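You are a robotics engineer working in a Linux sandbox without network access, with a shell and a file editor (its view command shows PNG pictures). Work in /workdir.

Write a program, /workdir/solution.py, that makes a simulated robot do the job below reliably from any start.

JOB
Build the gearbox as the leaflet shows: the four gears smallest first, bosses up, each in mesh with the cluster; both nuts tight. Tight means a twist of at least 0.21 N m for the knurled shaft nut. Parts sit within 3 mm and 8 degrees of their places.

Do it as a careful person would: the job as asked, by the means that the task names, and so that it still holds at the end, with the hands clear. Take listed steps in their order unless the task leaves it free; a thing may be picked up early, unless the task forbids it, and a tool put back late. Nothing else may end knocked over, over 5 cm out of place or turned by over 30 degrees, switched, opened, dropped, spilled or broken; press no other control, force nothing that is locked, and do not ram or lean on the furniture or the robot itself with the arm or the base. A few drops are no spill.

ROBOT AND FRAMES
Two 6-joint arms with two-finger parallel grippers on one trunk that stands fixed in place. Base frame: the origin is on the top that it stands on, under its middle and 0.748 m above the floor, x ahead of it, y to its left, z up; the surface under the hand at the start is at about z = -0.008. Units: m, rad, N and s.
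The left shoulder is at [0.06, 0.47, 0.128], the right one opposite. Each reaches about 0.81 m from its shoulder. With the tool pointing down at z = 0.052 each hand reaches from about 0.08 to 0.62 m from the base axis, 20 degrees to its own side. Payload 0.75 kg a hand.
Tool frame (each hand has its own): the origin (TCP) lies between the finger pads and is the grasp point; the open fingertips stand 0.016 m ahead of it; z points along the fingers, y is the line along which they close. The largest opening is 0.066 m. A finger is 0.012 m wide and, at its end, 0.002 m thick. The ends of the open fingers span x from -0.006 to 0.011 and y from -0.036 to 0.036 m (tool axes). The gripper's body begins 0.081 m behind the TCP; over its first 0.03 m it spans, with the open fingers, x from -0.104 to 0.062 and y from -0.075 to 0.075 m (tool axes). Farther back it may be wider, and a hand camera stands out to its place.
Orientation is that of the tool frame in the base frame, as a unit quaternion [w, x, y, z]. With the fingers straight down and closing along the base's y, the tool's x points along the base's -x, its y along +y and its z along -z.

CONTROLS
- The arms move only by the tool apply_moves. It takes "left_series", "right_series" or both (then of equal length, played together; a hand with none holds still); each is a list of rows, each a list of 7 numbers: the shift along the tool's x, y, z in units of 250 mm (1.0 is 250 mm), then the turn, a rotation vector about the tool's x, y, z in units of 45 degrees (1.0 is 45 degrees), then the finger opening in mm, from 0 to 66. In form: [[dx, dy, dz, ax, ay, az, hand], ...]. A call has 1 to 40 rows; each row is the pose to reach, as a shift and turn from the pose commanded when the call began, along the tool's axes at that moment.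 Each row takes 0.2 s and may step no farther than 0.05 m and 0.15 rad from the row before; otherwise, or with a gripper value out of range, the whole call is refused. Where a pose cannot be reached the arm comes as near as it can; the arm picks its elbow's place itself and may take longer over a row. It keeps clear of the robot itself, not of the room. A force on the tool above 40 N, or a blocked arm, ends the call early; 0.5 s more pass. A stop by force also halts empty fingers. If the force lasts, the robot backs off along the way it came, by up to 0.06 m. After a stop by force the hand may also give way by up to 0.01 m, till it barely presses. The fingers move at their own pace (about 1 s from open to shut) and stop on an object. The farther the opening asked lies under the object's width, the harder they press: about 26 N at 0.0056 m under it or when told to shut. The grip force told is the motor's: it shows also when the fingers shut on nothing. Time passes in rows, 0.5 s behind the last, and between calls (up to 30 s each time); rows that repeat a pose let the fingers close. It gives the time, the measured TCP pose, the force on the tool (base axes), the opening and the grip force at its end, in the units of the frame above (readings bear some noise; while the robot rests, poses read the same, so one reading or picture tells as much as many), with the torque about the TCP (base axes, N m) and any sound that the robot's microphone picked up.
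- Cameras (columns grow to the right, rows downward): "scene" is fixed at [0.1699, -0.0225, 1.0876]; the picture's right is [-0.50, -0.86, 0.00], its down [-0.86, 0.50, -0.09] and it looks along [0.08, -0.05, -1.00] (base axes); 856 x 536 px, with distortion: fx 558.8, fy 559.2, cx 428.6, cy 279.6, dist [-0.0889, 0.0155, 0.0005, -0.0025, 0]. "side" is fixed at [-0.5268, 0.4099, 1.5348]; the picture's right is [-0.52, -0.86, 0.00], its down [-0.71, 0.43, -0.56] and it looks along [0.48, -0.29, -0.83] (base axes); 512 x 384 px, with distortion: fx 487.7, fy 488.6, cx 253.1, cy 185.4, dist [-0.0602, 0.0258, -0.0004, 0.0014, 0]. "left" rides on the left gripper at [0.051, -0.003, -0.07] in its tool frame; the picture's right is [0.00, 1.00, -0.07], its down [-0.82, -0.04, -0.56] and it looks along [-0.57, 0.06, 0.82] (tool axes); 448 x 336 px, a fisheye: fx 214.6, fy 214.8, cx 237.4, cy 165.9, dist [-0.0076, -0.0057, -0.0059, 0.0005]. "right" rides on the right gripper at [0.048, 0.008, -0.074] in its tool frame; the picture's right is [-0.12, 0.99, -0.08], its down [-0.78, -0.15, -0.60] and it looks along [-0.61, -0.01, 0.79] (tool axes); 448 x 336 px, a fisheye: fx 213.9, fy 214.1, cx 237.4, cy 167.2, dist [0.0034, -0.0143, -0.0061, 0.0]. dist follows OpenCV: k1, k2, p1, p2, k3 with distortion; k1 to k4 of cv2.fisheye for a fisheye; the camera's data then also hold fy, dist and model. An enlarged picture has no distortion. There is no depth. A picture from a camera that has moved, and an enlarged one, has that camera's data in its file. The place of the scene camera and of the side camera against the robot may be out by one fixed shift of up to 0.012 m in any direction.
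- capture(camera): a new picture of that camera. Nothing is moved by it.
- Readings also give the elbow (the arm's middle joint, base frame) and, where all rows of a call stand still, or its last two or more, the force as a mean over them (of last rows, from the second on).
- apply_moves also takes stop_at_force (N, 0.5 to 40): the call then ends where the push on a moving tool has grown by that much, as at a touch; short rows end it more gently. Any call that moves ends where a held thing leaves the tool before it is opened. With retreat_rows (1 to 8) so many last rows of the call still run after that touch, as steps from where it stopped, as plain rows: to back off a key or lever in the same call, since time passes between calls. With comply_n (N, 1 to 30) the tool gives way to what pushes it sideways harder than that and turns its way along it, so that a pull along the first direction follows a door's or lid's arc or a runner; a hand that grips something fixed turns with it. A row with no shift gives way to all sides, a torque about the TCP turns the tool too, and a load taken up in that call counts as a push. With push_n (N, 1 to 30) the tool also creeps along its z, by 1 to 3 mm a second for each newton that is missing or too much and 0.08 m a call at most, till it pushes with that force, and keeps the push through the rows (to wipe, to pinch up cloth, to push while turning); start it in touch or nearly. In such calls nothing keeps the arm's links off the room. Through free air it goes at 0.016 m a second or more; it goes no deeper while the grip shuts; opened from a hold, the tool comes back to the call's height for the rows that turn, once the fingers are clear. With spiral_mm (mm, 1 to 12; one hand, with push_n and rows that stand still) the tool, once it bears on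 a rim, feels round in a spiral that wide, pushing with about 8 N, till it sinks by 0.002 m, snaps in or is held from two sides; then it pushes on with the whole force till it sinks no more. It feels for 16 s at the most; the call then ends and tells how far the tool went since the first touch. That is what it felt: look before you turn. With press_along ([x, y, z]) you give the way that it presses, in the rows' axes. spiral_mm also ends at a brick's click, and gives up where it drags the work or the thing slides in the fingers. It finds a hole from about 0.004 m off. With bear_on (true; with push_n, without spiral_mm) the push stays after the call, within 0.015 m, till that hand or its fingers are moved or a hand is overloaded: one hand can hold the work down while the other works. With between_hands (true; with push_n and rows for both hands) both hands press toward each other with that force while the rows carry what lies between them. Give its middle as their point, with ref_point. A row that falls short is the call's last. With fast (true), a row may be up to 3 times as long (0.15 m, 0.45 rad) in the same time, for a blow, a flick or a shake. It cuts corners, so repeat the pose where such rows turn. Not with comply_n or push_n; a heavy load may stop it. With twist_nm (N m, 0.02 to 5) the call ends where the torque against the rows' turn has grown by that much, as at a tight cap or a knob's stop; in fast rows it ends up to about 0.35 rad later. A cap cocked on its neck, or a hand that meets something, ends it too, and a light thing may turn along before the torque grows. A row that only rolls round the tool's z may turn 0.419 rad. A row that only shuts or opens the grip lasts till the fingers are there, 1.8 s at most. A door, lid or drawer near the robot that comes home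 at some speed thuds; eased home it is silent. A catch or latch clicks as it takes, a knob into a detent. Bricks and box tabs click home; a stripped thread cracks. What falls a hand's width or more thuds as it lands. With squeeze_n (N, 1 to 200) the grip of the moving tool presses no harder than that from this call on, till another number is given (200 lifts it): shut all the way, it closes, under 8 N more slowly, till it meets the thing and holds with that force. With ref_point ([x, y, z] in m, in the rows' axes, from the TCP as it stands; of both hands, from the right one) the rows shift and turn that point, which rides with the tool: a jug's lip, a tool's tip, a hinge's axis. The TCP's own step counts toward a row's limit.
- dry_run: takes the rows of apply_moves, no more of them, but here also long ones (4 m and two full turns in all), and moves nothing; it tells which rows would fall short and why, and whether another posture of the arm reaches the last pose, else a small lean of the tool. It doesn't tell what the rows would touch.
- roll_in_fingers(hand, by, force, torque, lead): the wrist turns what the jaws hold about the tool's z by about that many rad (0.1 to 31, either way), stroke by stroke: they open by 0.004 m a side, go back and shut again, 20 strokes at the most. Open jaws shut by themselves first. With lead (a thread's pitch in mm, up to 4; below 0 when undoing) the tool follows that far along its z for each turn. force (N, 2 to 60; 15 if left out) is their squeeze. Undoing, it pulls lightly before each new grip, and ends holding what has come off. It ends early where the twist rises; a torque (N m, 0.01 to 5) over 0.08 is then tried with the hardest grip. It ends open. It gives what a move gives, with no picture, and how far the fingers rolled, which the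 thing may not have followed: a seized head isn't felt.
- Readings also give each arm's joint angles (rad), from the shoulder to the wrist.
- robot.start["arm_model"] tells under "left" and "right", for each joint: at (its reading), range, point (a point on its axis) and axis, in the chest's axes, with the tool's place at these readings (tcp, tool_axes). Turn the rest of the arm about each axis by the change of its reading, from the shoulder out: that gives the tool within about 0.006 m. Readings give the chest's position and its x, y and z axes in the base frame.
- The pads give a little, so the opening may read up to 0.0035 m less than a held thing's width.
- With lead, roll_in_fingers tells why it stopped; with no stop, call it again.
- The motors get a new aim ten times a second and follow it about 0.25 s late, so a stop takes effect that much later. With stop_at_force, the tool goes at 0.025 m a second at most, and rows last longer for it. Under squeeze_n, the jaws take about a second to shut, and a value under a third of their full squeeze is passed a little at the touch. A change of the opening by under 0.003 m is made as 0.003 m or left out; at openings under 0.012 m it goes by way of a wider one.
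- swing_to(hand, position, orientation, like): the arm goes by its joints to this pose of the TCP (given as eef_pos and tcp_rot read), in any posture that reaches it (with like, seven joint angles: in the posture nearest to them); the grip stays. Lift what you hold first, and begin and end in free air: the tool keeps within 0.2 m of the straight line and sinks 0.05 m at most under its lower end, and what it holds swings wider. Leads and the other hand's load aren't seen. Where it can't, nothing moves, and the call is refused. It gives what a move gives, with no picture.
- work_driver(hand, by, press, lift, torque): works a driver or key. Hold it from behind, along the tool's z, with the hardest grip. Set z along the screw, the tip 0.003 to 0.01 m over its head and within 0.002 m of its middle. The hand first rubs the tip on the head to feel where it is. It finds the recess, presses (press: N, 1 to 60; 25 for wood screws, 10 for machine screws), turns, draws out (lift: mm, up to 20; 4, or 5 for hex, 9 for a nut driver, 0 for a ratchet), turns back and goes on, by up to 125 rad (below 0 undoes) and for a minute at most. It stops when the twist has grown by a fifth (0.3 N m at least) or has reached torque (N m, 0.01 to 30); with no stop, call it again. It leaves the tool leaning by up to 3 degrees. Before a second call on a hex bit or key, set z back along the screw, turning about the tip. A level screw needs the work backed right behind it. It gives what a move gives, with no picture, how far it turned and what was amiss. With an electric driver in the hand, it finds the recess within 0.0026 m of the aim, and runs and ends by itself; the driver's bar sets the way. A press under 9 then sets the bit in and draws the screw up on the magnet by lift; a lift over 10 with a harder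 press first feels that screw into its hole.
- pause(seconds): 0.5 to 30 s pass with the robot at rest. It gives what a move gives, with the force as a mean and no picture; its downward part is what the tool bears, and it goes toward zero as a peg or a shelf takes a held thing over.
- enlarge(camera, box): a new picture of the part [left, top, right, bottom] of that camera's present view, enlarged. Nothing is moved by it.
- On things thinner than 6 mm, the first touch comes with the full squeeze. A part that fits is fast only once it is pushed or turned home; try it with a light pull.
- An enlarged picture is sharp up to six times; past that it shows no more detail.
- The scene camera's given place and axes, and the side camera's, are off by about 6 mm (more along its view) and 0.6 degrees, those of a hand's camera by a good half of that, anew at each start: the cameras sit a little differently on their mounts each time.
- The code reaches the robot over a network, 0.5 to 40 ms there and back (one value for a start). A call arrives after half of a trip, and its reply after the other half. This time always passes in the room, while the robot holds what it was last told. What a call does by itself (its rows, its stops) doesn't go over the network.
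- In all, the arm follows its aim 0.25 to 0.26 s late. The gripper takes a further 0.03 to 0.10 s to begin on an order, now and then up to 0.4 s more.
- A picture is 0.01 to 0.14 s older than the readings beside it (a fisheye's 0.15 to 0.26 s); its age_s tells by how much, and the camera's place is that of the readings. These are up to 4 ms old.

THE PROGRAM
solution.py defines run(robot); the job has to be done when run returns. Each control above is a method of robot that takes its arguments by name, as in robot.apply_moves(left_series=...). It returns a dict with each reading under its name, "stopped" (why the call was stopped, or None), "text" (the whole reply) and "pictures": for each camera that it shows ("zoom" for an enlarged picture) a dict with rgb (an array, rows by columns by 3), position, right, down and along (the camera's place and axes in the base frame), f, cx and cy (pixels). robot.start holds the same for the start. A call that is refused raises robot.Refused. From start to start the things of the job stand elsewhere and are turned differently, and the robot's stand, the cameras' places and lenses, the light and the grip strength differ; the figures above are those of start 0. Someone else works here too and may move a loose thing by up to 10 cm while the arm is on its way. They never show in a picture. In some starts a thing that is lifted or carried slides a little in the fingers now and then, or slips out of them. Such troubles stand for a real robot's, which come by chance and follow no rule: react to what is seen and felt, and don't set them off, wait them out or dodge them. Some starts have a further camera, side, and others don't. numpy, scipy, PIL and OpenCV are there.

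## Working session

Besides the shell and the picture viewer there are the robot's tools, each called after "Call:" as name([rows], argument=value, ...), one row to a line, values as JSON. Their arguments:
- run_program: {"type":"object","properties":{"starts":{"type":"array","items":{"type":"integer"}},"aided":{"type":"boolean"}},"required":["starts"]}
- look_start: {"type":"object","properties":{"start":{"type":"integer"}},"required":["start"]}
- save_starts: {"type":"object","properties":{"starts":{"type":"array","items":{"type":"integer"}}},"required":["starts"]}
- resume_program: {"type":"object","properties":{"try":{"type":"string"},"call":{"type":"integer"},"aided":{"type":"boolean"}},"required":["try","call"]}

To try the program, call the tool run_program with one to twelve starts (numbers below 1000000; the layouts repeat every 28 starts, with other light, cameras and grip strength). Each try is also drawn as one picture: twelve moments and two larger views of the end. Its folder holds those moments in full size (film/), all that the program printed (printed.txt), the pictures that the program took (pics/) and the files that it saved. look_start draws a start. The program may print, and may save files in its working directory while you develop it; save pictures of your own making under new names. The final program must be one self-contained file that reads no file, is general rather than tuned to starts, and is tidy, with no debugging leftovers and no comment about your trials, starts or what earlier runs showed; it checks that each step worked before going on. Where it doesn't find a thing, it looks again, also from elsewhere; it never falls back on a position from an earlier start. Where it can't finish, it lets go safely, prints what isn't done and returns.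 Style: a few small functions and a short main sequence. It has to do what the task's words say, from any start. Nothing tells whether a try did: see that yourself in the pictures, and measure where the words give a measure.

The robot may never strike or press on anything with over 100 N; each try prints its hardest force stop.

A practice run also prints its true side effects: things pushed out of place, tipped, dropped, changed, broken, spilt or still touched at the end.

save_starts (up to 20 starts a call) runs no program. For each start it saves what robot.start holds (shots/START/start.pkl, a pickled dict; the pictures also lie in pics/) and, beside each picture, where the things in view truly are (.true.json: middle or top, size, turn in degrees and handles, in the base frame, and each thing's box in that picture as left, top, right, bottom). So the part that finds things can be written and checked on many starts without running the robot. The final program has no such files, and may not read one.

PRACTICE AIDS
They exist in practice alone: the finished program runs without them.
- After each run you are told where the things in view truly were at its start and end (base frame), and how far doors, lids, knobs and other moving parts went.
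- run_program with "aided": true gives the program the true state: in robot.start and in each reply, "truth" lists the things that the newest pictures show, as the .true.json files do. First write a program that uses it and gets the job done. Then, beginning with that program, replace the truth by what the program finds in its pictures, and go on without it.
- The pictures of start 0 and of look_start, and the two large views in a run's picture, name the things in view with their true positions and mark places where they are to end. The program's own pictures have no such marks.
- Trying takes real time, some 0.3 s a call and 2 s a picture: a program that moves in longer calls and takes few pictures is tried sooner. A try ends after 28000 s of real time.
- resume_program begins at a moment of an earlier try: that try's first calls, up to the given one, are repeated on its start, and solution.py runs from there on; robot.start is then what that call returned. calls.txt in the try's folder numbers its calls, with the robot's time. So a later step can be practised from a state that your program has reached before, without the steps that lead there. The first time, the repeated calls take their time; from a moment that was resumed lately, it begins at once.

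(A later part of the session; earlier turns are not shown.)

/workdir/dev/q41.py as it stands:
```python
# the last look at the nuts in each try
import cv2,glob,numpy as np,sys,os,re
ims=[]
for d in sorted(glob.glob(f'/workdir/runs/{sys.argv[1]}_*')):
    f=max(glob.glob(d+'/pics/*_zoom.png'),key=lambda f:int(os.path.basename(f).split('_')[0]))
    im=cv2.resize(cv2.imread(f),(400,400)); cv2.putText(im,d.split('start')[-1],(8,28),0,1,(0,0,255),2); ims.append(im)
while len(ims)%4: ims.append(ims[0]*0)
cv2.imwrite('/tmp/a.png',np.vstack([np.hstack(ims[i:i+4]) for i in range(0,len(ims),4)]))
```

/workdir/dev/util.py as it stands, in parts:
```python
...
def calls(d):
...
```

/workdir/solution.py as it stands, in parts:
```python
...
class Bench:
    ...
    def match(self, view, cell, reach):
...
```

Call:
run_program(starts=[124,125,126,127,128,129,130,132])

```text
start 124: the program ran to its end; ended at 1412 s after 1335 calls; force stops 0; side effects: none; picture: runs/050_start124/film.png
truly, at the start (base frame, m): bronze washer middle [0.214, 0.188, 0.026], turned -91.0 degrees; spacer collar middle [0.308, -0.275, -0.003], turned -140.0 degrees; black shim middle [0.213, 0.14, 0.026], turned -91.0 degrees; stepped gear cluster middle [0.327, 0.073, 0.032], turned -164.0 degrees; smallest gear middle [0.074, -0.323, -0.001], turned 81.0 degrees; small gear middle [0.289, -0.578, -0.001], turned 1.0 degrees; large gear middle [0.229, -0.347, -0.001], turned 2.0 degrees; largest gear middle [0.31, 0.201, -0.001], turned 124.0 degrees; bearing bridge middle [0.038, 0.192, -0.004], turned -13.0 degrees; knurled shaft nut middle [0.089, -0.094, -0.003], turned -121.0 degrees; knurled shaft nut middle [0.303, -0.001, -0.003], turned -97.0 degrees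; leaflet middle [0.505, -0.297, 0.121], turned -88.0 degrees; throttle slide middle [0.343, 0.31, 0.03], turned -66.0 degrees; knurled tower cap middle [0.239, 0.307, 0.006], turned -56.0 degrees; red choke plunger middle [0.343, 0.36, 0.026], turned -91.0 degrees; orange air filter middle [0.183, 0.357, 0.014], turned -48.0 degrees
truly, at the end (base frame, m): bronze washer middle [0.222, -0.128, 0.013], turned -102.0 degrees; spacer collar middle [0.22, -0.186, 0.018], turned -53.0 degrees; black shim middle [0.22, -0.186, 0.095], turned -111.0 degrees; stepped gear cluster middle [0.222, -0.128, 0.055], turned -26.0 degrees; smallest gear middle [0.22, -0.185, 0.033], turned 72.0 degrees; small gear middle [0.22, -0.185, 0.051], turned 26.0 degrees; large gear middle [0.22, -0.185, 0.068], turned 14.0 degrees; largest gear middle [0.221, -0.185, 0.085], turned 84.0 degrees; bearing bridge middle [0.221, -0.157, 0.102], turned -91.0 degrees; knurled shaft nut middle [0.222, -0.128, 0.114], turned -128.0 degrees; knurled shaft nut middle [0.22, -0.185, 0.114], turned -147.0 degrees; red fibre gasket middle [0.246, 0.888, 0.018], turned -91.0 degrees; blue fuel union middle [0.364, 0.819, -0.004], turned 119.0 degrees
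The gearbox is built.

start 125: the program ran to its end; ended at 1164 s after 921 calls; force stops 0; side effects: none; picture: runs/050_start125/film.png
truly, at the start (base frame, m): bronze washer middle [0.221, 0.214, 0.036], turned -85.0 degrees; spacer collar middle [0.374, -0.138, 0.006], turned 49.0 degrees; black shim middle [0.225, 0.165, 0.036], turned -85.0 degrees; stepped gear cluster middle [0.361, 0.176, 0.041], turned -108.0 degrees; smallest gear middle [0.079, 0.176, 0.008], turned -5.0 degrees; small gear middle [0.094, -0.281, 0.008], turned 174.0 degrees; large gear middle [0.207, -0.36, 0.008], turned 39.0 degrees; largest gear middle [0.339, -0.501, 0.008], turned 74.0 degrees; bearing bridge middle [0.131, 0.0, 0.005], turned -122.0 degrees; knurled shaft nut middle [0.248, -0.496, 0.006], turned 25.0 degrees; knurled shaft nut middle [0.185, -0.224, 0.006], turned -99.0 degrees; knurled tower cap middle [0.252, 0.301, 0.015], turned -127.0 degrees; leaflet middle [0.587, -0.118, 0.133], turned -91.0 degrees; throttle slide middle [0.337, 0.346, 0.04], turned -60.0 degrees; red choke plunger middle [0.331, 0.398, 0.036], turned -85.0 degrees; orange air filter middle [0.203, 0.384, 0.024], turned -87.0 degrees
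truly, at the end (base frame, m): bronze washer middle [0.262, -0.099, 0.022], turned -104.0 degrees; spacer collar middle [0.267, -0.157, 0.027], turned 74.0 degrees; black shim middle [0.266, -0.158, 0.106], turned -100.0 degrees; stepped gear cluster middle [0.262, -0.099, 0.065], turned -133.0 degrees; smallest gear middle [0.267, -0.158, 0.043], turned -36.0 degrees; small gear middle [0.267, -0.157, 0.06], turned 130.0 degrees; large gear middle [0.267, -0.157, 0.078], turned 34.0 degrees; largest gear middle [0.267, -0.158, 0.095], turned 148.0 degrees; bearing bridge middle [0.265, -0.129, 0.113], turned -86.0 degrees; knurled shaft nut middle [0.262, -0.099, 0.126], turned -119.0 degrees; knurled shaft nut middle [0.267, -0.158, 0.126], turned 88.0 degrees; float chamber lid middle [0.241, 0.828, 0.006], turned -85.0 degrees; blue fuel union middle [0.304, 0.857, 0.005], turned 125.0 degrees; slide spring middle [0.279, 0.533, 0.011], turned -37.0 degrees; brass main jet middle [0.323, 0.502, 0.03], turned -85.0 degrees; leaflet middle [0.473, 0.671, 0.133], turned -85.0 degrees
The gearbox is built.

start 126: the program ran to its end; ended at 1169 s after 884 calls; force stops 0; side effects: none; picture: runs/050_start126/film.png
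truly, at the start (base frame, m): bronze washer middle [0.265, 0.195, 0.029], turned -91.0 degrees; spacer collar middle [0.36, -0.103, -0.001], turned -12.0 degrees; black shim middle [0.264, 0.145, 0.029], turned -91.0 degrees; stepped gear cluster middle [0.276, 0.028, 0.035], turned 31.0 degrees; smallest gear middle [0.161, -0.343, 0.001], turned -120.0 degrees; small gear middle [0.484, -0.495, 0.001], turned 6.0 degrees; large gear middle [0.465, 0.172, 0.001], turned 146.0 degrees; largest gear middle [0.313, -0.531, 0.001], turned -172.0 degrees; bearing bridge middle [0.163, 0.019, -0.002], turned 63.0 degrees; knurled shaft nut middle [0.377, 0.015, -0.001], turned -131.0 degrees; knurled shaft nut middle [0.401, 0.098, -0.001], turned -95.0 degrees; throttle slide middle [0.393, 0.322, 0.029], turned -66.0 degrees; knurled tower cap middle [0.339, 0.287, 0.007], turned -95.0 degrees; leaflet middle [0.535, -0.209, 0.129], turned -90.0 degrees; red choke plunger middle [0.393, 0.369, 0.026], turned -91.0 degrees; silver pilot jet middle [0.394, 0.417, 0.023], turned -91.0 degrees
truly, at the end (base frame, m): bronze washer middle [0.275, -0.12, 0.015], turned -70.0 degrees; spacer collar middle [0.274, -0.179, 0.021], turned -116.0 degrees; black shim middle [0.275, -0.18, 0.1], turned -109.0 degrees; stepped gear cluster middle [0.276, -0.12, 0.059], turned 40.0 degrees; smallest gear middle [0.275, -0.18, 0.037], turned 23.0 degrees; small gear middle [0.275, -0.18, 0.054], turned 129.0 degrees; large gear middle [0.274, -0.179, 0.072], turned 81.0 degrees; largest gear middle [0.274, -0.18, 0.09], turned -106.0 degrees; bearing bridge middle [0.275, -0.15, 0.108], turned 89.0 degrees; knurled shaft nut middle [0.275, -0.12, 0.121], turned 137.0 degrees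; knurled shaft nut middle [0.274, -0.18, 0.12], turned -145.0 degrees; orange air filter middle [0.238, 0.45, 0.015], turned -98.0 degrees; slide spring middle [0.298, 0.485, 0.006], turned -144.0 degrees; blue fuel union middle [0.411, 0.827, -0.002], turned 119.0 degrees
The gearbox is built.

start 127: the program ran to its end; ended at 1068 s after 679 calls; force stops 0; side effects: none; picture: runs/050_start127/film.png
truly, at the start (base frame, m): bronze washer middle [0.243, 0.266, 0.034], turned -84.0 degrees; spacer collar middle [0.193, -0.111, 0.005], turned 81.0 degrees; black shim middle [0.247, 0.219, 0.034], turned -84.0 degrees; stepped gear cluster middle [0.131, 0.157, 0.039], turned 21.0 degrees; smallest gear middle [0.423, -0.262, 0.007], turned -19.0 degrees; small gear middle [0.087, -0.095, 0.007], turned -88.0 degrees; large gear middle [0.249, -0.381, 0.007], turned 94.0 degrees; largest gear middle [0.112, -0.212, 0.007], turned 23.0 degrees; bearing bridge middle [0.34, 0.178, 0.004], turned 30.0 degrees; knurled shaft nut middle [0.421, -0.475, 0.005], turned 153.0 degrees; knurled shaft nut middle [0.286, -0.247, 0.005], turned -44.0 degrees; leaflet middle [0.564, 0.006, 0.127], turned -86.0 degrees; throttle slide middle [0.355, 0.407, 0.036], turned -59.0 degrees; knurled tower cap middle [0.216, 0.399, 0.013], turned -51.0 degrees
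truly, at the end (base frame, m): spacer collar middle [0.296, -0.103, 0.026], turned 52.0 degrees; black shim middle [0.296, -0.103, 0.101], turned -97.0 degrees; stepped gear cluster middle [0.289, -0.046, 0.062], turned 34.0 degrees; smallest gear middle [0.295, -0.103, 0.041], turned 8.0 degrees; small gear middle [0.295, -0.102, 0.057], turned -112.0 degrees; large gear middle [0.295, -0.102, 0.074], turned 133.0 degrees; largest gear middle [0.295, -0.103, 0.091], turned 3.0 degrees; bearing bridge middle [0.293, -0.074, 0.108], turned -84.0 degrees; knurled shaft nut middle [0.289, -0.047, 0.121], turned -51.0 degrees; knurled shaft nut middle [0.295, -0.103, 0.12], turned 64.0 degrees; slide spring middle [0.291, 0.574, 0.01], turned -83.0 degrees; brass main jet middle [0.339, 0.551, 0.027], turned -84.0 degrees; silver pilot jet middle [0.344, 0.503, 0.029], turned -84.0 degrees; leaflet middle [0.486, 0.729, 0.127], turned -84.0 degrees; orange air filter middle [0.281, 0.457, 0.021], turned -97.0 degrees
The gearbox is built.

start 128: the program ran to its end; ended at 1271 s after 729 calls; force stops 0; side effects: none; picture: runs/050_start128/film.png
truly, at the start (base frame, m): bronze washer middle [0.225, 0.273, 0.035], turned -87.0 degrees; spacer collar middle [0.207, -0.207, 0.006], turned -89.0 degrees; black shim middle [0.227, 0.226, 0.035], turned -87.0 degrees; stepped gear cluster middle [0.056, 0.179, 0.04], turned -134.0 degrees; smallest gear middle [0.212, -0.336, 0.008], turned 156.0 degrees; small gear middle [0.383, -0.368, 0.008], turned 6.0 degrees; large gear middle [0.36, 0.273, 0.008], turned -43.0 degrees; largest gear middle [0.08, -0.149, 0.008], turned 76.0 degrees; bearing bridge middle [0.342, 0.089, 0.005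], turned 48.0 degrees; knurled shaft nut middle [0.439, 0.149, 0.006], turned -138.0 degrees; knurled shaft nut middle [0.35, -0.235, 0.006], turned 60.0 degrees; leaflet middle [0.576, -0.104, 0.136], turned -86.0 degrees; throttle slide middle [0.344, 0.402, 0.04], turned -62.0 degrees; knurled tower cap middle [0.204, 0.407, 0.016], turned -137.0 degrees; red choke plunger middle [0.341, 0.454, 0.036], turned -87.0 degrees; silver pilot jet middle [0.338, 0.506, 0.033], turned -87.0 degrees
truly, at the end (base frame, m): bronze washer middle [0.255, -0.041, 0.022], turned -80.0 degrees; spacer collar middle [0.258, -0.098, 0.027], turned -118.0 degrees; black shim middle [0.258, -0.098, 0.103], turned -91.0 degrees; stepped gear cluster middle [0.255, -0.041, 0.064], turned -110.0 degrees; smallest gear middle [0.258, -0.098, 0.042], turned -179.0 degrees; small gear middle [0.258, -0.098, 0.059], turned 56.0 degrees; large gear middle [0.257, -0.098, 0.076], turned -105.0 degrees; largest gear middle [0.258, -0.098, 0.093], turned 57.0 degrees; bearing bridge middle [0.257, -0.07, 0.11], turned 93.0 degrees; knurled shaft nut middle [0.255, -0.041, 0.122], turned -110.0 degrees; knurled shaft nut middle [0.258, -0.098, 0.122], turned 37.0 degrees; slide spring middle [0.238, 0.586, 0.012], turned -54.0 degrees; orange air filter middle [0.227, 0.509, 0.024], turned -36.0 degrees; brass main jet middle [0.336, 0.559, 0.031], turned -87.0 degrees; silver pilot jet middle [0.338, 0.506, 0.033], turned -87.0 degrees
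The gearbox is built.

start 129: the program ran to its end; ended at 1156 s after 882 calls; force stops 1, the hardest at 40 N; side effects: none; picture: runs/050_start129/film.png
truly, at the start (base frame, m): bronze washer middle [0.249, 0.295, 0.033], turned -91.0 degrees; spacer collar middle [0.411, -0.045, 0.004], turned 93.0 degrees; black shim middle [0.248, 0.248, 0.033], turned -91.0 degrees; stepped gear cluster middle [0.423, 0.283, 0.038], turned -69.0 degrees; smallest gear middle [0.362, -0.423, 0.006], turned -81.0 degrees; small gear middle [0.232, -0.304, 0.006], turned 28.0 degrees; large gear middle [0.317, 0.116, 0.006], turned -90.0 degrees; largest gear middle [0.353, -0.283, 0.006], turned 176.0 degrees; bearing bridge middle [0.143, -0.018, 0.003], turned -91.0 degrees; knurled shaft nut middle [0.275, -0.422, 0.004], turned 1.0 degrees; knurled shaft nut middle [0.36, -0.176, 0.004], turned -132.0 degrees; leaflet middle [0.565, -0.085, 0.131], turned -94.0 degrees; throttle slide middle [0.377, 0.425, 0.034], turned -66.0 degrees; knurled tower cap middle [0.247, 0.402, 0.012], turned -44.0 degrees; red choke plunger middle [0.377, 0.471, 0.03], turned -91.0 degrees; orange air filter middle [0.295, 0.488, 0.019], turned -110.0 degrees
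truly, at the end (base frame, m): bronze washer middle [0.258, -0.02, 0.019], turned -76.0 degrees; spacer collar middle [0.257, -0.077, 0.025], turned 1.0 degrees; black shim middle [0.257, -0.077, 0.1], turned -124.0 degrees; stepped gear cluster middle [0.259, -0.02, 0.061], turned -109.0 degrees; smallest gear middle [0.258, -0.077, 0.039], turned -21.0 degrees; small gear middle [0.257, -0.076, 0.056], turned 48.0 degrees; large gear middle [0.258, -0.077, 0.073], turned -93.0 degrees; largest gear middle [0.257, -0.076, 0.09], turned -151.0 degrees; bearing bridge middle [0.259, -0.048, 0.107], turned -91.0 degrees; knurled shaft nut middle [0.258, -0.02, 0.119], turned 176.0 degrees; knurled shaft nut middle [0.258, -0.077, 0.119], turned 22.0 degrees; slide spring middle [0.319, 0.594, 0.01], turned -59.0 degrees; float chamber lid middle [0.33, 0.905, 0.004], turned -91.0 degrees; brass main jet middle [0.379, 0.565, 0.025], turned -91.0 degrees; orange air filter middle [0.295, 0.488, 0.019], turned -110.0 degrees; silver pilot jet middle [0.378, 0.518, 0.027], turned -91.0 degrees
The gearbox is built.

start 130: the program ran to its end; ended at 1163 s after 686 calls; force stops 0; side effects: none; picture: runs/050_start130/film.png
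truly, at the start (base frame, m): bronze washer middle [0.297, 0.31, 0.03], turned -95.0 degrees; spacer collar middle [0.141, -0.023, 0.001], turned -175.0 degrees; black shim middle [0.293, 0.264, 0.03], turned -95.0 degrees; stepped gear cluster middle [0.136, 0.101, 0.035], turned 154.0 degrees; smallest gear middle [0.303, -0.371, 0.003], turned 94.0 degrees; small gear middle [0.408, 0.275, 0.003], turned -166.0 degrees; large gear middle [0.085, -0.217, 0.003], turned -77.0 degrees; largest gear middle [0.345, -0.254, 0.003], turned 110.0 degrees; bearing bridge middle [0.353, 0.185, 0.001], turned -139.0 degrees; knurled shaft nut middle [0.192, -0.01, 0.002], turned -179.0 degrees; knurled shaft nut middle [0.168, -0.175, 0.002], turned 148.0 degrees; leaflet middle [0.584, -0.033, 0.127], turned -102.0 degrees; throttle slide middle [0.434, 0.421, 0.036], turned -70.0 degrees; knurled tower cap middle [0.37, 0.431, 0.011], turned -112.0 degrees; orange air filter middle [0.285, 0.476, 0.02], turned -70.0 degrees; red choke plunger middle [0.437, 0.474, 0.032], turned -95.0 degrees
truly, at the end (base frame, m): bronze washer middle [0.283, -0.005, 0.017], turned -103.0 degrees; spacer collar middle [0.278, -0.061, 0.022], turned -178.0 degrees; black shim middle [0.278, -0.06, 0.096], turned -150.0 degrees; stepped gear cluster middle [0.284, -0.005, 0.058], turned 173.0 degrees; smallest gear middle [0.278, -0.061, 0.037], turned 136.0 degrees; small gear middle [0.278, -0.061, 0.053], turned 132.0 degrees; large gear middle [0.279, -0.061, 0.07], turned -96.0 degrees; largest gear middle [0.278, -0.06, 0.086], turned 134.0 degrees; bearing bridge middle [0.281, -0.034, 0.103], turned 85.0 degrees; knurled shaft nut middle [0.278, -0.061, 0.115], turned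 49.0 degrees; knurled shaft nut middle [0.283, -0.006, 0.115], turned 74.0 degrees; orange air filter middle [0.285, 0.476, 0.02], turned -70.0 degrees
The gearbox is built.

start 132: the program ran to its end; ended at 1254 s after 1132 calls; force stops 0; side effects: none; picture: runs/050_start132/film.png
truly, at the start (base frame, m): bronze washer middle [0.278, 0.248, 0.03], turned -92.0 degrees; spacer collar middle [0.139, -0.11, 0.0], turned 44.0 degrees; black shim middle [0.277, 0.2, 0.03], turned -92.0 degrees; stepped gear cluster middle [0.326, 0.088, 0.035], turned -136.0 degrees; smallest gear middle [0.451, -0.471, 0.002], turned 104.0 degrees; small gear middle [0.157, 0.275, 0.002], turned -43.0 degrees; large gear middle [0.123, -0.254, 0.002], turned 53.0 degrees; largest gear middle [0.291, -0.343, 0.002], turned 87.0 degrees; bearing bridge middle [0.361, 0.214, -0.001], turned 67.0 degrees; knurled shaft nut middle [0.444, -0.307, 0.0], turned 179.0 degrees; knurled shaft nut middle [0.067, -0.067, 0.0], turned -8.0 degrees; leaflet middle [0.599, -0.13, 0.13], turned -90.0 degrees; knurled tower cap middle [0.274, 0.363, 0.009], turned -105.0 degrees; throttle slide middle [0.408, 0.372, 0.032], turned -67.0 degrees; red choke plunger middle [0.408, 0.421, 0.028], turned -92.0 degrees
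truly, at the end (base frame, m): bronze washer middle [0.285, -0.068, 0.016], turned -78.0 degrees; black shim middle [0.284, -0.126, 0.098], turned -103.0 degrees; stepped gear cluster middle [0.285, -0.068, 0.059], turned -147.0 degrees; smallest gear middle [0.284, -0.126, 0.037], turned 157.0 degrees; small gear middle [0.284, -0.125, 0.054], turned -74.0 degrees; large gear middle [0.284, -0.125, 0.071], turned 39.0 degrees; largest gear middle [0.284, -0.126, 0.088], turned 107.0 degrees; bearing bridge middle [0.285, -0.097, 0.106], turned 88.0 degrees; knurled shaft nut middle [0.285, -0.068, 0.118], turned 140.0 degrees; knurled shaft nut middle [0.284, -0.126, 0.118], turned 12.0 degrees; orange air filter middle [0.25, 0.502, 0.017], turned -110.0 degrees; red fibre gasket middle [0.312, 0.948, 0.02], turned -92.0 degrees; float chamber lid middle [0.365, 0.857, 0.001], turned -92.0 degrees; slide spring middle [0.366, 0.559, 0.006], turned -98.0 degrees
The gearbox is built.
```

```bash
cd /workdir/dev; cp ../solution.py v8/final.py; python q41.py 050
```

```text
(no output)
```

View /tmp/a.png

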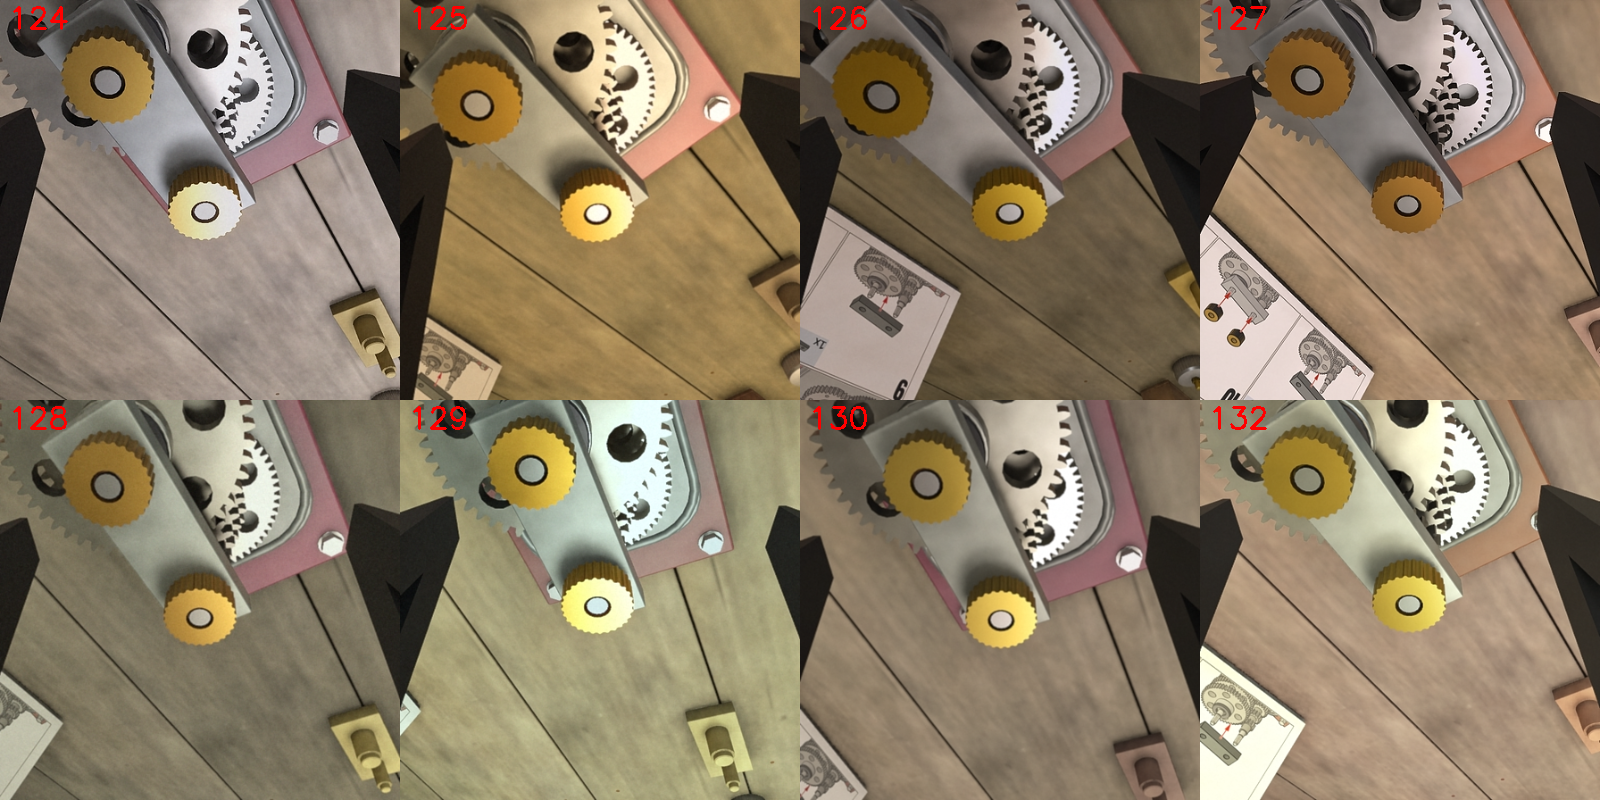

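Call:
run_program(starts=[133,134,135,136,137,138,139,159])

```text
start 133: the program ran to its end; ended at 1327 s after 1804 calls; force stops 0; side effects: none; picture: runs/051_start133/film.png
truly, at the start (base frame, m): bronze washer middle [0.281, 0.347, 0.03], turned -92.0 degrees; spacer collar middle [0.383, 0.026, 0.0], turned -90.0 degrees; black shim middle [0.279, 0.299, 0.03], turned -92.0 degrees; stepped gear cluster middle [0.175, 0.173, 0.035], turned 133.0 degrees; smallest gear middle [0.344, -0.182, 0.002], turned -115.0 degrees; small gear middle [0.349, 0.198, 0.002], turned -55.0 degrees; large gear middle [0.361, -0.409, 0.002], turned -74.0 degrees; largest gear middle [0.11, -0.149, 0.002], turned 118.0 degrees; bearing bridge middle [0.209, 0.449, -0.001], turned 174.0 degrees; knurled shaft nut middle [0.182, -0.441, 0.0], turned -65.0 degrees; knurled shaft nut middle [0.197, 0.397, 0.0], turned -163.0 degrees; throttle slide middle [0.412, 0.471, 0.031], turned -67.0 degrees; red choke plunger middle [0.413, 0.518, 0.027], turned -92.0 degrees; knurled tower cap middle [0.35, 0.533, 0.009], turned -115.0 degrees; silver pilot jet middle [0.415, 0.566, 0.024], turned -92.0 degrees; orange air filter middle [0.257, 0.573, 0.016], turned -49.0 degrees
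truly, at the end (base frame, m): bronze washer middle [0.283, 0.031, 0.016], turned -82.0 degrees; spacer collar middle [0.28, -0.026, 0.021], turned -50.0 degrees; black shim middle [0.281, -0.026, 0.098], turned -72.0 degrees; stepped gear cluster middle [0.283, 0.031, 0.059], turned 129.0 degrees; smallest gear middle [0.28, -0.026, 0.037], turned -85.0 degrees; small gear middle [0.28, -0.027, 0.054], turned 58.0 degrees; large gear middle [0.28, -0.027, 0.071], turned -14.0 degrees; largest gear middle [0.28, -0.026, 0.088], turned 111.0 degrees; bearing bridge middle [0.282, 0.002, 0.105], turned 88.0 degrees; knurled shaft nut middle [0.283, 0.031, 0.118], turned 34.0 degrees; knurled shaft nut middle [0.28, -0.026, 0.117], turned -75.0 degrees; orange air filter middle [0.257, 0.573, 0.016], turned -49.0 degrees; slide spring middle [0.332, 0.635, 0.007], turned -49.0 degrees; brass main jet middle [0.417, 0.614, 0.022], turned -92.0 degrees; knurled tower cap middle [0.35, 0.533, 0.009], turned -115.0 degrees; silver pilot jet middle [0.415, 0.566, 0.024], turned -92.0 degrees
The gearbox is built.

start 134: the program ran to its end; ended at 1111 s after 783 calls; force stops 0; side effects: none; picture: runs/051_start134/film.png
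truly, at the start (base frame, m): bronze washer middle [0.174, 0.346, 0.028], turned -92.0 degrees; spacer collar middle [0.384, -0.287, -0.002], turned 161.0 degrees; black shim middle [0.172, 0.297, 0.028], turned -92.0 degrees; stepped gear cluster middle [0.01, 0.176, 0.033], turned -111.0 degrees; smallest gear middle [0.333, 0.287, 0.0], turned -119.0 degrees; small gear middle [-0.011, -0.159, 0.0], turned -146.0 degrees; large gear middle [0.111, -0.205, 0.0], turned -18.0 degrees; largest gear middle [0.248, -0.351, 0.0], turned 114.0 degrees; bearing bridge middle [0.316, 0.067, -0.003], turned 126.0 degrees; knurled shaft nut middle [0.225, 0.36, -0.002], turned -157.0 degrees; knurled shaft nut middle [0.248, -0.252, -0.002], turned -77.0 degrees; throttle slide middle [0.304, 0.472, 0.027], turned -67.0 degrees; knurled tower cap middle [0.245, 0.442, 0.006], turned -152.0 degrees; red choke plunger middle [0.305, 0.518, 0.024], turned -92.0 degrees; orange air filter middle [0.216, 0.513, 0.013], turned -37.0 degrees; silver pilot jet middle [0.307, 0.564, 0.021], turned -92.0 degrees
truly, at the end (base frame, m): bronze washer middle [0.177, 0.03, 0.014], turned 106.0 degrees; spacer collar middle [0.174, -0.028, 0.019], turned -156.0 degrees; black shim middle [0.175, -0.029, 0.097], turned -84.0 degrees; stepped gear cluster middle [0.177, 0.03, 0.057], turned -88.0 degrees; smallest gear middle [0.174, -0.028, 0.035], turned -56.0 degrees; small gear middle [0.175, -0.028, 0.052], turned -173.0 degrees; large gear middle [0.175, -0.029, 0.07], turned -21.0 degrees; largest gear middle [0.175, -0.029, 0.087], turned 158.0 degrees; bearing bridge middle [0.176, 0.001, 0.105], turned 87.0 degrees; knurled shaft nut middle [0.177, 0.03, 0.118], turned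 -158.0 degrees; knurled shaft nut middle [0.174, -0.028, 0.117], turned -16.0 degrees; slide spring middle [0.213, 0.657, 0.005], turned -133.0 degrees; brass main jet middle [0.309, 0.611, 0.019], turned -92.0 degrees; silver pilot jet middle [0.307, 0.564, 0.021], turned -92.0 degrees; orange air filter middle [0.216, 0.513, 0.013], turned -37.0 degrees; float chamber lid middle [0.266, 0.953, -0.002], turned -92.0 degrees
The gearbox is built.

start 135: the program ran to its end; ended at 1435 s after 1152 calls; force stops 2, the hardest at 47 N; side effects: none; picture: runs/051_start135/film.png
truly, at the start (base frame, m): bronze washer middle [0.209, 0.214, 0.034], turned -86.0 degrees; spacer collar middle [0.147, 0.147, 0.004], turned -142.0 degrees; black shim middle [0.211, 0.164, 0.034], turned -90.0 degrees; stepped gear cluster middle [0.255, 0.053, 0.039], turned 112.0 degrees; smallest gear middle [0.37, -0.531, 0.006], turned -67.0 degrees; small gear middle [0.268, -0.377, 0.006], turned -10.0 degrees; large gear middle [0.433, 0.176, 0.006], turned -39.0 degrees; largest gear middle [0.098, -0.312, 0.006], turned 110.0 degrees; bearing bridge middle [0.064, -0.11, 0.003], turned -69.0 degrees; knurled shaft nut middle [0.478, -0.383, 0.004], turned 19.0 degrees; knurled shaft nut middle [0.331, -0.124, 0.004], turned 96.0 degrees; leaflet middle [0.532, -0.1, 0.126], turned -69.0 degrees; knurled tower cap middle [0.225, 0.302, 0.013], turned -82.0 degrees; throttle slide middle [0.327, 0.344, 0.038], turned -61.0 degrees; red choke plunger middle [0.322, 0.396, 0.034], turned -86.0 degrees; orange air filter middle [0.17, 0.372, 0.022], turned -63.0 degrees
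truly, at the end (base frame, m): bronze washer middle [0.245, -0.1, 0.02], turned -106.0 degrees; spacer collar middle [0.249, -0.158, 0.025], turned -167.0 degrees; black shim middle [0.249, -0.159, 0.104], turned -117.0 degrees; stepped gear cluster middle [0.246, -0.1, 0.063], turned 98.0 degrees; smallest gear middle [0.249, -0.158, 0.041], turned 4.0 degrees; small gear middle [0.249, -0.158, 0.059], turned 30.0 degrees; large gear middle [0.249, -0.159, 0.076], turned -28.0 degrees; largest gear middle [0.249, -0.159, 0.094], turned 82.0 degrees; bearing bridge middle [0.247, -0.13, 0.111], turned -86.0 degrees; knurled shaft nut middle [0.245, -0.1, 0.124], turned 169.0 degrees; knurled shaft nut middle [0.249, -0.159, 0.124], turned 20.0 degrees; float chamber lid middle [0.239, 0.827, 0.004], turned -86.0 degrees; blue fuel union middle [0.302, 0.855, 0.003], turned 124.0 degrees; brass main jet middle [0.316, 0.5, 0.028], turned -86.0 degrees; leaflet middle [0.469, 0.667, 0.126], turned -86.0 degrees; slide spring middle [0.239, 0.462, 0.009], turned -41.0 degrees
The gearbox is built.

start 136: the program ran to its end; ended at 1150 s after 1324 calls; force stops 0; side effects: none; picture: runs/051_start136/film.png
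truly, at the start (base frame, m): bronze washer middle [0.239, 0.279, 0.034], turned -90.0 degrees; spacer collar middle [0.335, -0.197, 0.005], turned -87.0 degrees; black shim middle [0.239, 0.231, 0.034], turned -90.0 degrees; stepped gear cluster middle [0.137, 0.156, 0.04], turned -151.0 degrees; smallest gear middle [0.34, -0.317, 0.007], turned -5.0 degrees; small gear middle [0.397, -0.445, 0.007], turned -112.0 degrees; large gear middle [0.144, -0.273, 0.007], turned 124.0 degrees; largest gear middle [0.45, 0.276, 0.007], turned 50.0 degrees; bearing bridge middle [0.304, 0.153, 0.004], turned 90.0 degrees; knurled shaft nut middle [0.158, -0.378, 0.005], turned -125.0 degrees; knurled shaft nut middle [0.098, -0.054, 0.005], turned 72.0 degrees; leaflet middle [0.48, -0.011, 0.128], turned -86.0 degrees; throttle slide middle [0.364, 0.406, 0.038], turned -65.0 degrees; knurled tower cap middle [0.3, 0.389, 0.014], turned -106.0 degrees; white plug middle [0.524, -0.766, 0.005], turned -90.0 degrees; red choke plunger middle [0.362, 0.456, 0.034], turned -90.0 degrees
truly, at the end (base frame, m): bronze washer middle [0.256, -0.037, 0.021], turned -81.0 degrees; spacer collar middle [0.257, -0.094, 0.026], turned 7.0 degrees; black shim middle [0.257, -0.094, 0.103], turned -91.0 degrees; stepped gear cluster middle [0.256, -0.036, 0.063], turned -144.0 degrees; smallest gear middle [0.257, -0.094, 0.042], turned 33.0 degrees; small gear middle [0.257, -0.094, 0.059], turned -47.0 degrees; large gear middle [0.257, -0.094, 0.076], turned 120.0 degrees; largest gear middle [0.257, -0.094, 0.093], turned 26.0 degrees; bearing bridge middle [0.257, -0.066, 0.11], turned 90.0 degrees; knurled shaft nut middle [0.256, -0.037, 0.123], turned -158.0 degrees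; knurled shaft nut middle [0.256, -0.094, 0.122], turned 87.0 degrees; slide spring middle [0.323, 0.601, 0.012], turned -70.0 degrees; float chamber lid middle [0.304, 0.89, 0.006], turned -90.0 degrees; red fibre gasket middle [0.249, 0.98, 0.026], turned -90.0 degrees; orange air filter middle [0.197, 0.467, 0.022], turned -32.0 degrees; brass main jet middle [0.362, 0.556, 0.029], turned -90.0 degrees
The gearbox is built.

start 137: the program ran to its end; ended at 1455 s after 1038 calls; force stops 0; side effects: none; picture: runs/051_start137/film.png
truly, at the start (base frame, m): bronze washer middle [0.262, 0.319, 0.028], turned -90.0 degrees; spacer collar middle [0.127, -0.24, 0.0], turned 17.0 degrees; black shim middle [0.262, 0.273, 0.028], turned -90.0 degrees; stepped gear cluster middle [0.088, 0.192, 0.033], turned 53.0 degrees; smallest gear middle [0.322, -0.422, 0.002], turned 130.0 degrees; small gear middle [0.111, -0.075, 0.002], turned 67.0 degrees; large gear middle [0.368, -0.216, 0.002], turned 15.0 degrees; largest gear middle [0.372, 0.313, 0.002], turned 29.0 degrees; bearing bridge middle [0.405, 0.077, -0.001], turned -105.0 degrees; knurled shaft nut middle [0.125, 0.033, 0.0], turned 18.0 degrees; knurled shaft nut middle [0.205, -0.196, 0.0], turned 90.0 degrees; leaflet middle [0.566, -0.049, 0.132], turned -91.0 degrees; knurled tower cap middle [0.311, 0.395, 0.009], turned -138.0 degrees; throttle slide middle [0.389, 0.445, 0.033], turned -65.0 degrees; red choke plunger middle [0.388, 0.495, 0.029], turned -90.0 degrees
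truly, at the end (base frame, m): bronze washer middle [0.276, 0.003, 0.015], turned -67.0 degrees; spacer collar middle [0.275, -0.052, 0.02], turned 1.0 degrees; black shim middle [0.276, -0.052, 0.094], turned -99.0 degrees; stepped gear cluster middle [0.276, 0.004, 0.056], turned 72.0 degrees; smallest gear middle [0.276, -0.052, 0.035], turned -172.0 degrees; small gear middle [0.275, -0.052, 0.052], turned 125.0 degrees; large gear middle [0.275, -0.052, 0.068], turned 40.0 degrees; largest gear middle [0.276, -0.052, 0.085], turned -21.0 degrees; bearing bridge middle [0.276, -0.025, 0.101], turned 90.0 degrees; knurled shaft nut middle [0.276, 0.004, 0.114], turned -114.0 degrees; knurled shaft nut middle [0.275, -0.052, 0.113], turned 56.0 degrees; orange air filter middle [0.271, 0.593, 0.017], turned -58.0 degrees; brass main jet middle [0.389, 0.596, 0.024], turned -90.0 degrees; slide spring middle [0.329, 0.547, 0.007], turned -103.0 degrees; float chamber lid middle [0.336, 0.931, 0.0], turned -90.0 degrees; silver pilot jet middle [0.389, 0.545, 0.026], turned -90.0 degrees
The gearbox is built.

start 138: the program ran to its end; ended at 1241 s after 907 calls; force stops 0; side effects: none; picture: runs/051_start138/film.png
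truly, at the start (base frame, m): bronze washer middle [0.265, 0.33, 0.036], turned -89.0 degrees; spacer collar middle [0.099, -0.055, 0.007], turned 8.0 degrees; black shim middle [0.266, 0.282, 0.036], turned -89.0 degrees; stepped gear cluster middle [0.237, 0.151, 0.041], turned 76.0 degrees; smallest gear middle [0.195, -0.389, 0.009], turned -122.0 degrees; small gear middle [0.371, -0.266, 0.009], turned -107.0 degrees; large gear middle [0.362, 0.267, 0.009], turned -35.0 degrees; largest gear middle [0.225, -0.202, 0.009], turned 26.0 degrees; bearing bridge middle [0.401, 0.14, 0.006], turned 75.0 degrees; knurled shaft nut middle [0.194, -0.001, 0.007], turned 2.0 degrees; knurled shaft nut middle [0.37, -0.119, 0.007], turned 165.0 degrees; leaflet middle [0.57, -0.084, 0.134], turned -88.0 degrees; knurled tower cap middle [0.264, 0.428, 0.015], turned -142.0 degrees; throttle slide middle [0.389, 0.46, 0.039], turned -64.0 degrees; orange air filter middle [0.222, 0.506, 0.023], turned -139.0 degrees; red choke plunger middle [0.386, 0.509, 0.035], turned -89.0 degrees
truly, at the end (base frame, m): bronze washer middle [0.288, 0.015, 0.022], turned -74.0 degrees; spacer collar middle [0.288, -0.043, 0.028], turned -35.0 degrees; black shim middle [0.288, -0.043, 0.104], turned -78.0 degrees; stepped gear cluster middle [0.287, 0.015, 0.065], turned 87.0 degrees; smallest gear middle [0.288, -0.042, 0.043], turned -90.0 degrees; small gear middle [0.289, -0.042, 0.06], turned -74.0 degrees; large gear middle [0.288, -0.042, 0.077], turned -76.0 degrees; largest gear middle [0.288, -0.042, 0.094], turned 28.0 degrees; bearing bridge middle [0.288, -0.014, 0.111], turned 91.0 degrees; knurled shaft nut middle [0.288, -0.042, 0.123], turned 121.0 degrees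; knurled shaft nut middle [0.287, 0.015, 0.123], turned -102.0 degrees; orange air filter middle [0.222, 0.506, 0.023], turned -139.0 degrees; slide spring middle [0.306, 0.545, 0.013], turned -68.0 degrees; brass main jet middle [0.384, 0.608, 0.03], turned -89.0 degrees; float chamber lid middle [0.322, 0.942, 0.007], turned -89.0 degrees; silver pilot jet middle [0.385, 0.558, 0.032], turned -89.0 degrees
The gearbox is built.

start 139: the program ran to its end; ended at 1073 s after 1021 calls; force stops 0; side effects: none; picture: runs/051_start139/film.png
truly, at the start (base frame, m): bronze washer middle [0.28, 0.225, 0.031], turned -97.0 degrees; spacer collar middle [0.1, 0.037, 0.003], turned 67.0 degrees; black shim middle [0.275, 0.178, 0.031], turned -97.0 degrees; stepped gear cluster middle [0.173, 0.28, 0.037], turned -14.0 degrees; smallest gear middle [0.095, -0.209, 0.004], turned 142.0 degrees; small gear middle [0.455, 0.147, 0.004], turned 94.0 degrees; large gear middle [0.427, -0.478, 0.004], turned -36.0 degrees; largest gear middle [0.27, -0.318, 0.004], turned 171.0 degrees; bearing bridge middle [0.308, 0.051, 0.002], turned -30.0 degrees; knurled shaft nut middle [0.224, -0.429, 0.003], turned -118.0 degrees; knurled shaft nut middle [0.401, -0.071, 0.003], turned -103.0 degrees; leaflet middle [0.533, -0.166, 0.128], turned -97.0 degrees; throttle slide middle [0.42, 0.337, 0.035], turned -72.0 degrees; knurled tower cap middle [0.318, 0.362, 0.011], turned -134.0 degrees; red choke plunger middle [0.425, 0.386, 0.031], turned -97.0 degrees
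truly, at the end (base frame, m): bronze washer middle [0.259, -0.09, 0.018], turned -76.0 degrees; spacer collar middle [0.251, -0.146, 0.023], turned 66.0 degrees; black shim middle [0.252, -0.146, 0.099], turned -91.0 degrees; stepped gear cluster middle [0.259, -0.089, 0.06], turned -11.0 degrees; smallest gear middle [0.252, -0.146, 0.038], turned 123.0 degrees; small gear middle [0.252, -0.146, 0.055], turned 38.0 degrees; large gear middle [0.252, -0.146, 0.072], turned 26.0 degrees; largest gear middle [0.252, -0.146, 0.089], turned -168.0 degrees; bearing bridge middle [0.255, -0.118, 0.106], turned 83.0 degrees; knurled shaft nut middle [0.252, -0.146, 0.119], turned -173.0 degrees; knurled shaft nut middle [0.258, -0.09, 0.119], turned 71.0 degrees; float chamber lid middle [0.421, 0.824, 0.003], turned -97.0 degrees; orange air filter middle [0.28, 0.44, 0.019], turned -100.0 degrees
The gearbox is built.

start 159: the program ran to its end; ended at 1543 s after 2224 calls; force stops 0; side effects: none; picture: runs/051_start159/film.png
truly, at the start (base frame, m): bronze washer middle [0.268, 0.175, 0.026], turned -97.0 degrees; spacer collar middle [0.174, -0.353, -0.003], turned 77.0 degrees; black shim middle [0.262, 0.129, 0.026], turned -97.0 degrees; stepped gear cluster middle [0.271, 0.005, 0.031], turned -129.0 degrees; smallest gear middle [0.301, -0.363, -0.001], turned -80.0 degrees; small gear middle [0.456, 0.184, -0.001], turned 91.0 degrees; large gear middle [0.079, -0.315, -0.001], turned -4.0 degrees; largest gear middle [0.153, -0.612, -0.001], turned 80.0 degrees; bearing bridge middle [0.356, 0.087, -0.004], turned -119.0 degrees; knurled shaft nut middle [0.181, -0.478, -0.003], turned -84.0 degrees; knurled shaft nut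 middle [0.13, -0.191, -0.003], turned -13.0 degrees; leaflet middle [0.505, -0.25, 0.128], turned -94.0 degrees; knurled tower cap middle [0.291, 0.272, 0.005], turned -132.0 degrees; throttle slide middle [0.409, 0.29, 0.028], turned -72.0 degrees; red choke plunger middle [0.413, 0.337, 0.024], turned -97.0 degrees; orange air filter middle [0.329, 0.38, 0.013], turned -105.0 degrees
truly, at the end (base frame, m): bronze washer middle [0.245, -0.139, 0.013], turned -85.0 degrees; spacer collar middle [0.238, -0.195, 0.018], turned -139.0 degrees; black shim middle [0.238, -0.195, 0.093], turned -114.0 degrees; stepped gear cluster middle [0.245, -0.139, 0.054], turned -135.0 degrees; smallest gear middle [0.238, -0.196, 0.033], turned -35.0 degrees; small gear middle [0.238, -0.195, 0.05], turned 43.0 degrees; large gear middle [0.238, -0.196, 0.067], turned -19.0 degrees; largest gear middle [0.238, -0.195, 0.083], turned 60.0 degrees; bearing bridge middle [0.242, -0.167, 0.1], turned -97.0 degrees; knurled shaft nut middle [0.245, -0.14, 0.113], turned -23.0 degrees; knurled shaft nut middle [0.238, -0.196, 0.112], turned -135.0 degrees; red fibre gasket middle [0.367, 0.87, 0.018], turned -97.0 degrees; float chamber lid middle [0.411, 0.774, -0.002], turned -97.0 degrees
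The gearbox is built.
```

```bash
cd /workdir/dev; cmp ../solution.py v8/final.py && cmp ../solution.py ../runs/051_start159/solution.py && echo same; python q41.py 051; ls ../runs/051_start137; python - <<'E'
import glob,re
code={'apply_moves':'m','pause':'p','enlarge':'E','capture':'C','dry_run':''}
for d in sorted(glob.glob('/workdir/runs/05[01]*')):
    L=[l.split() for l in open(d+'/calls.txt') if re.match(r'\d+ ',l)]
    L=[l for l in L if code.get(l[3],'?')]
    s=''.join(code.get(l[3],'?') for l in L)
    print(d[-12:], [(L[m.start()][0], s[max(0,m.start()-24):m.start()]) for m in re.finditer('E{9}',s)][1:], {' '.join(l[4:]) for l in L if len(l)>4})
E
```

```text
same
calls.txt
film
film.png
pics
printed.txt
solution.py
050_start124 [('429', 'mmmmmpCpEmpEmmmmmmmmmmmm'), ('988', 'mmmmmmmmmmmmmmmmmmmpCpEm')] set()
050_start125 [('479', 'mmmmmmmmmpCpEmpEmmmmmmmm')] set()
050_start126 [] set()
050_start127 [] set()
050_start128 [('381', 'mmmmmpCpEmpEmmmmmmmmmmmm')] set()
050_start129 [('533', 'CpEmmmmmmmmmmmmmpCpEmpEm')] set()
050_start130 [] set()
050_start132 [('613', 'mpEpCmmmmmmmmmmmpCpEmpEm'), ('657', 'mpEmpEmpEmpEmmmmmmmmmmmm')] set()
051_start133 [('883', 'mmmmmmmpCpEmmpEmmmmmmmmm')] set()
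051_start134 [] set()
051_start135 [('319', 'pCmmmmmmmmmmmmpEmmmmmmmm'), ('348', 'EEEEmpEmpEmpEmpEmmmmmmmm'), ('611', 'mmmmmmmmmmmmmmmpCpEmmpEm')] set()
051_start136 [] set()
051_start137 [('278', 'mmmmmmmmmmmmmmmmmmmmmpEm'), ('351', 'mmmmmmmmmmmmmmmmmmmpCpEm'), ('696', 'pCmmmmmmmmmmmmmmmmmpCpEm'), ('894', 'mmmmmmmmmmmmmmmmmmmpCpEm')] set()
051_start138 [] set()
051_start139 [] set()
051_start159 [('1480', 'CmmmmmmmmmmmmmmmmmmpCpEm')] set()
```

View /tmp/a.png

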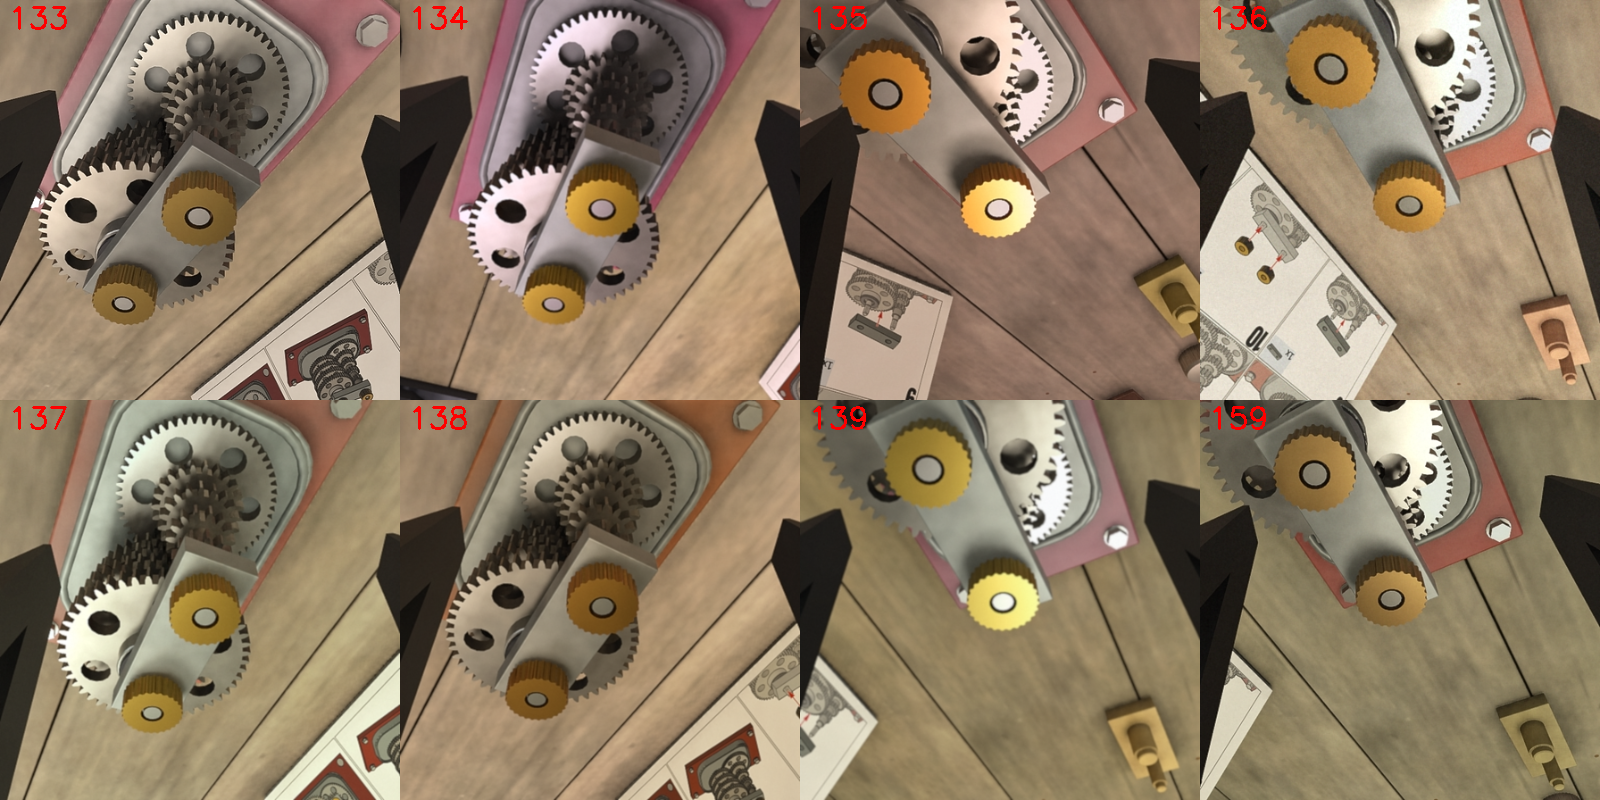

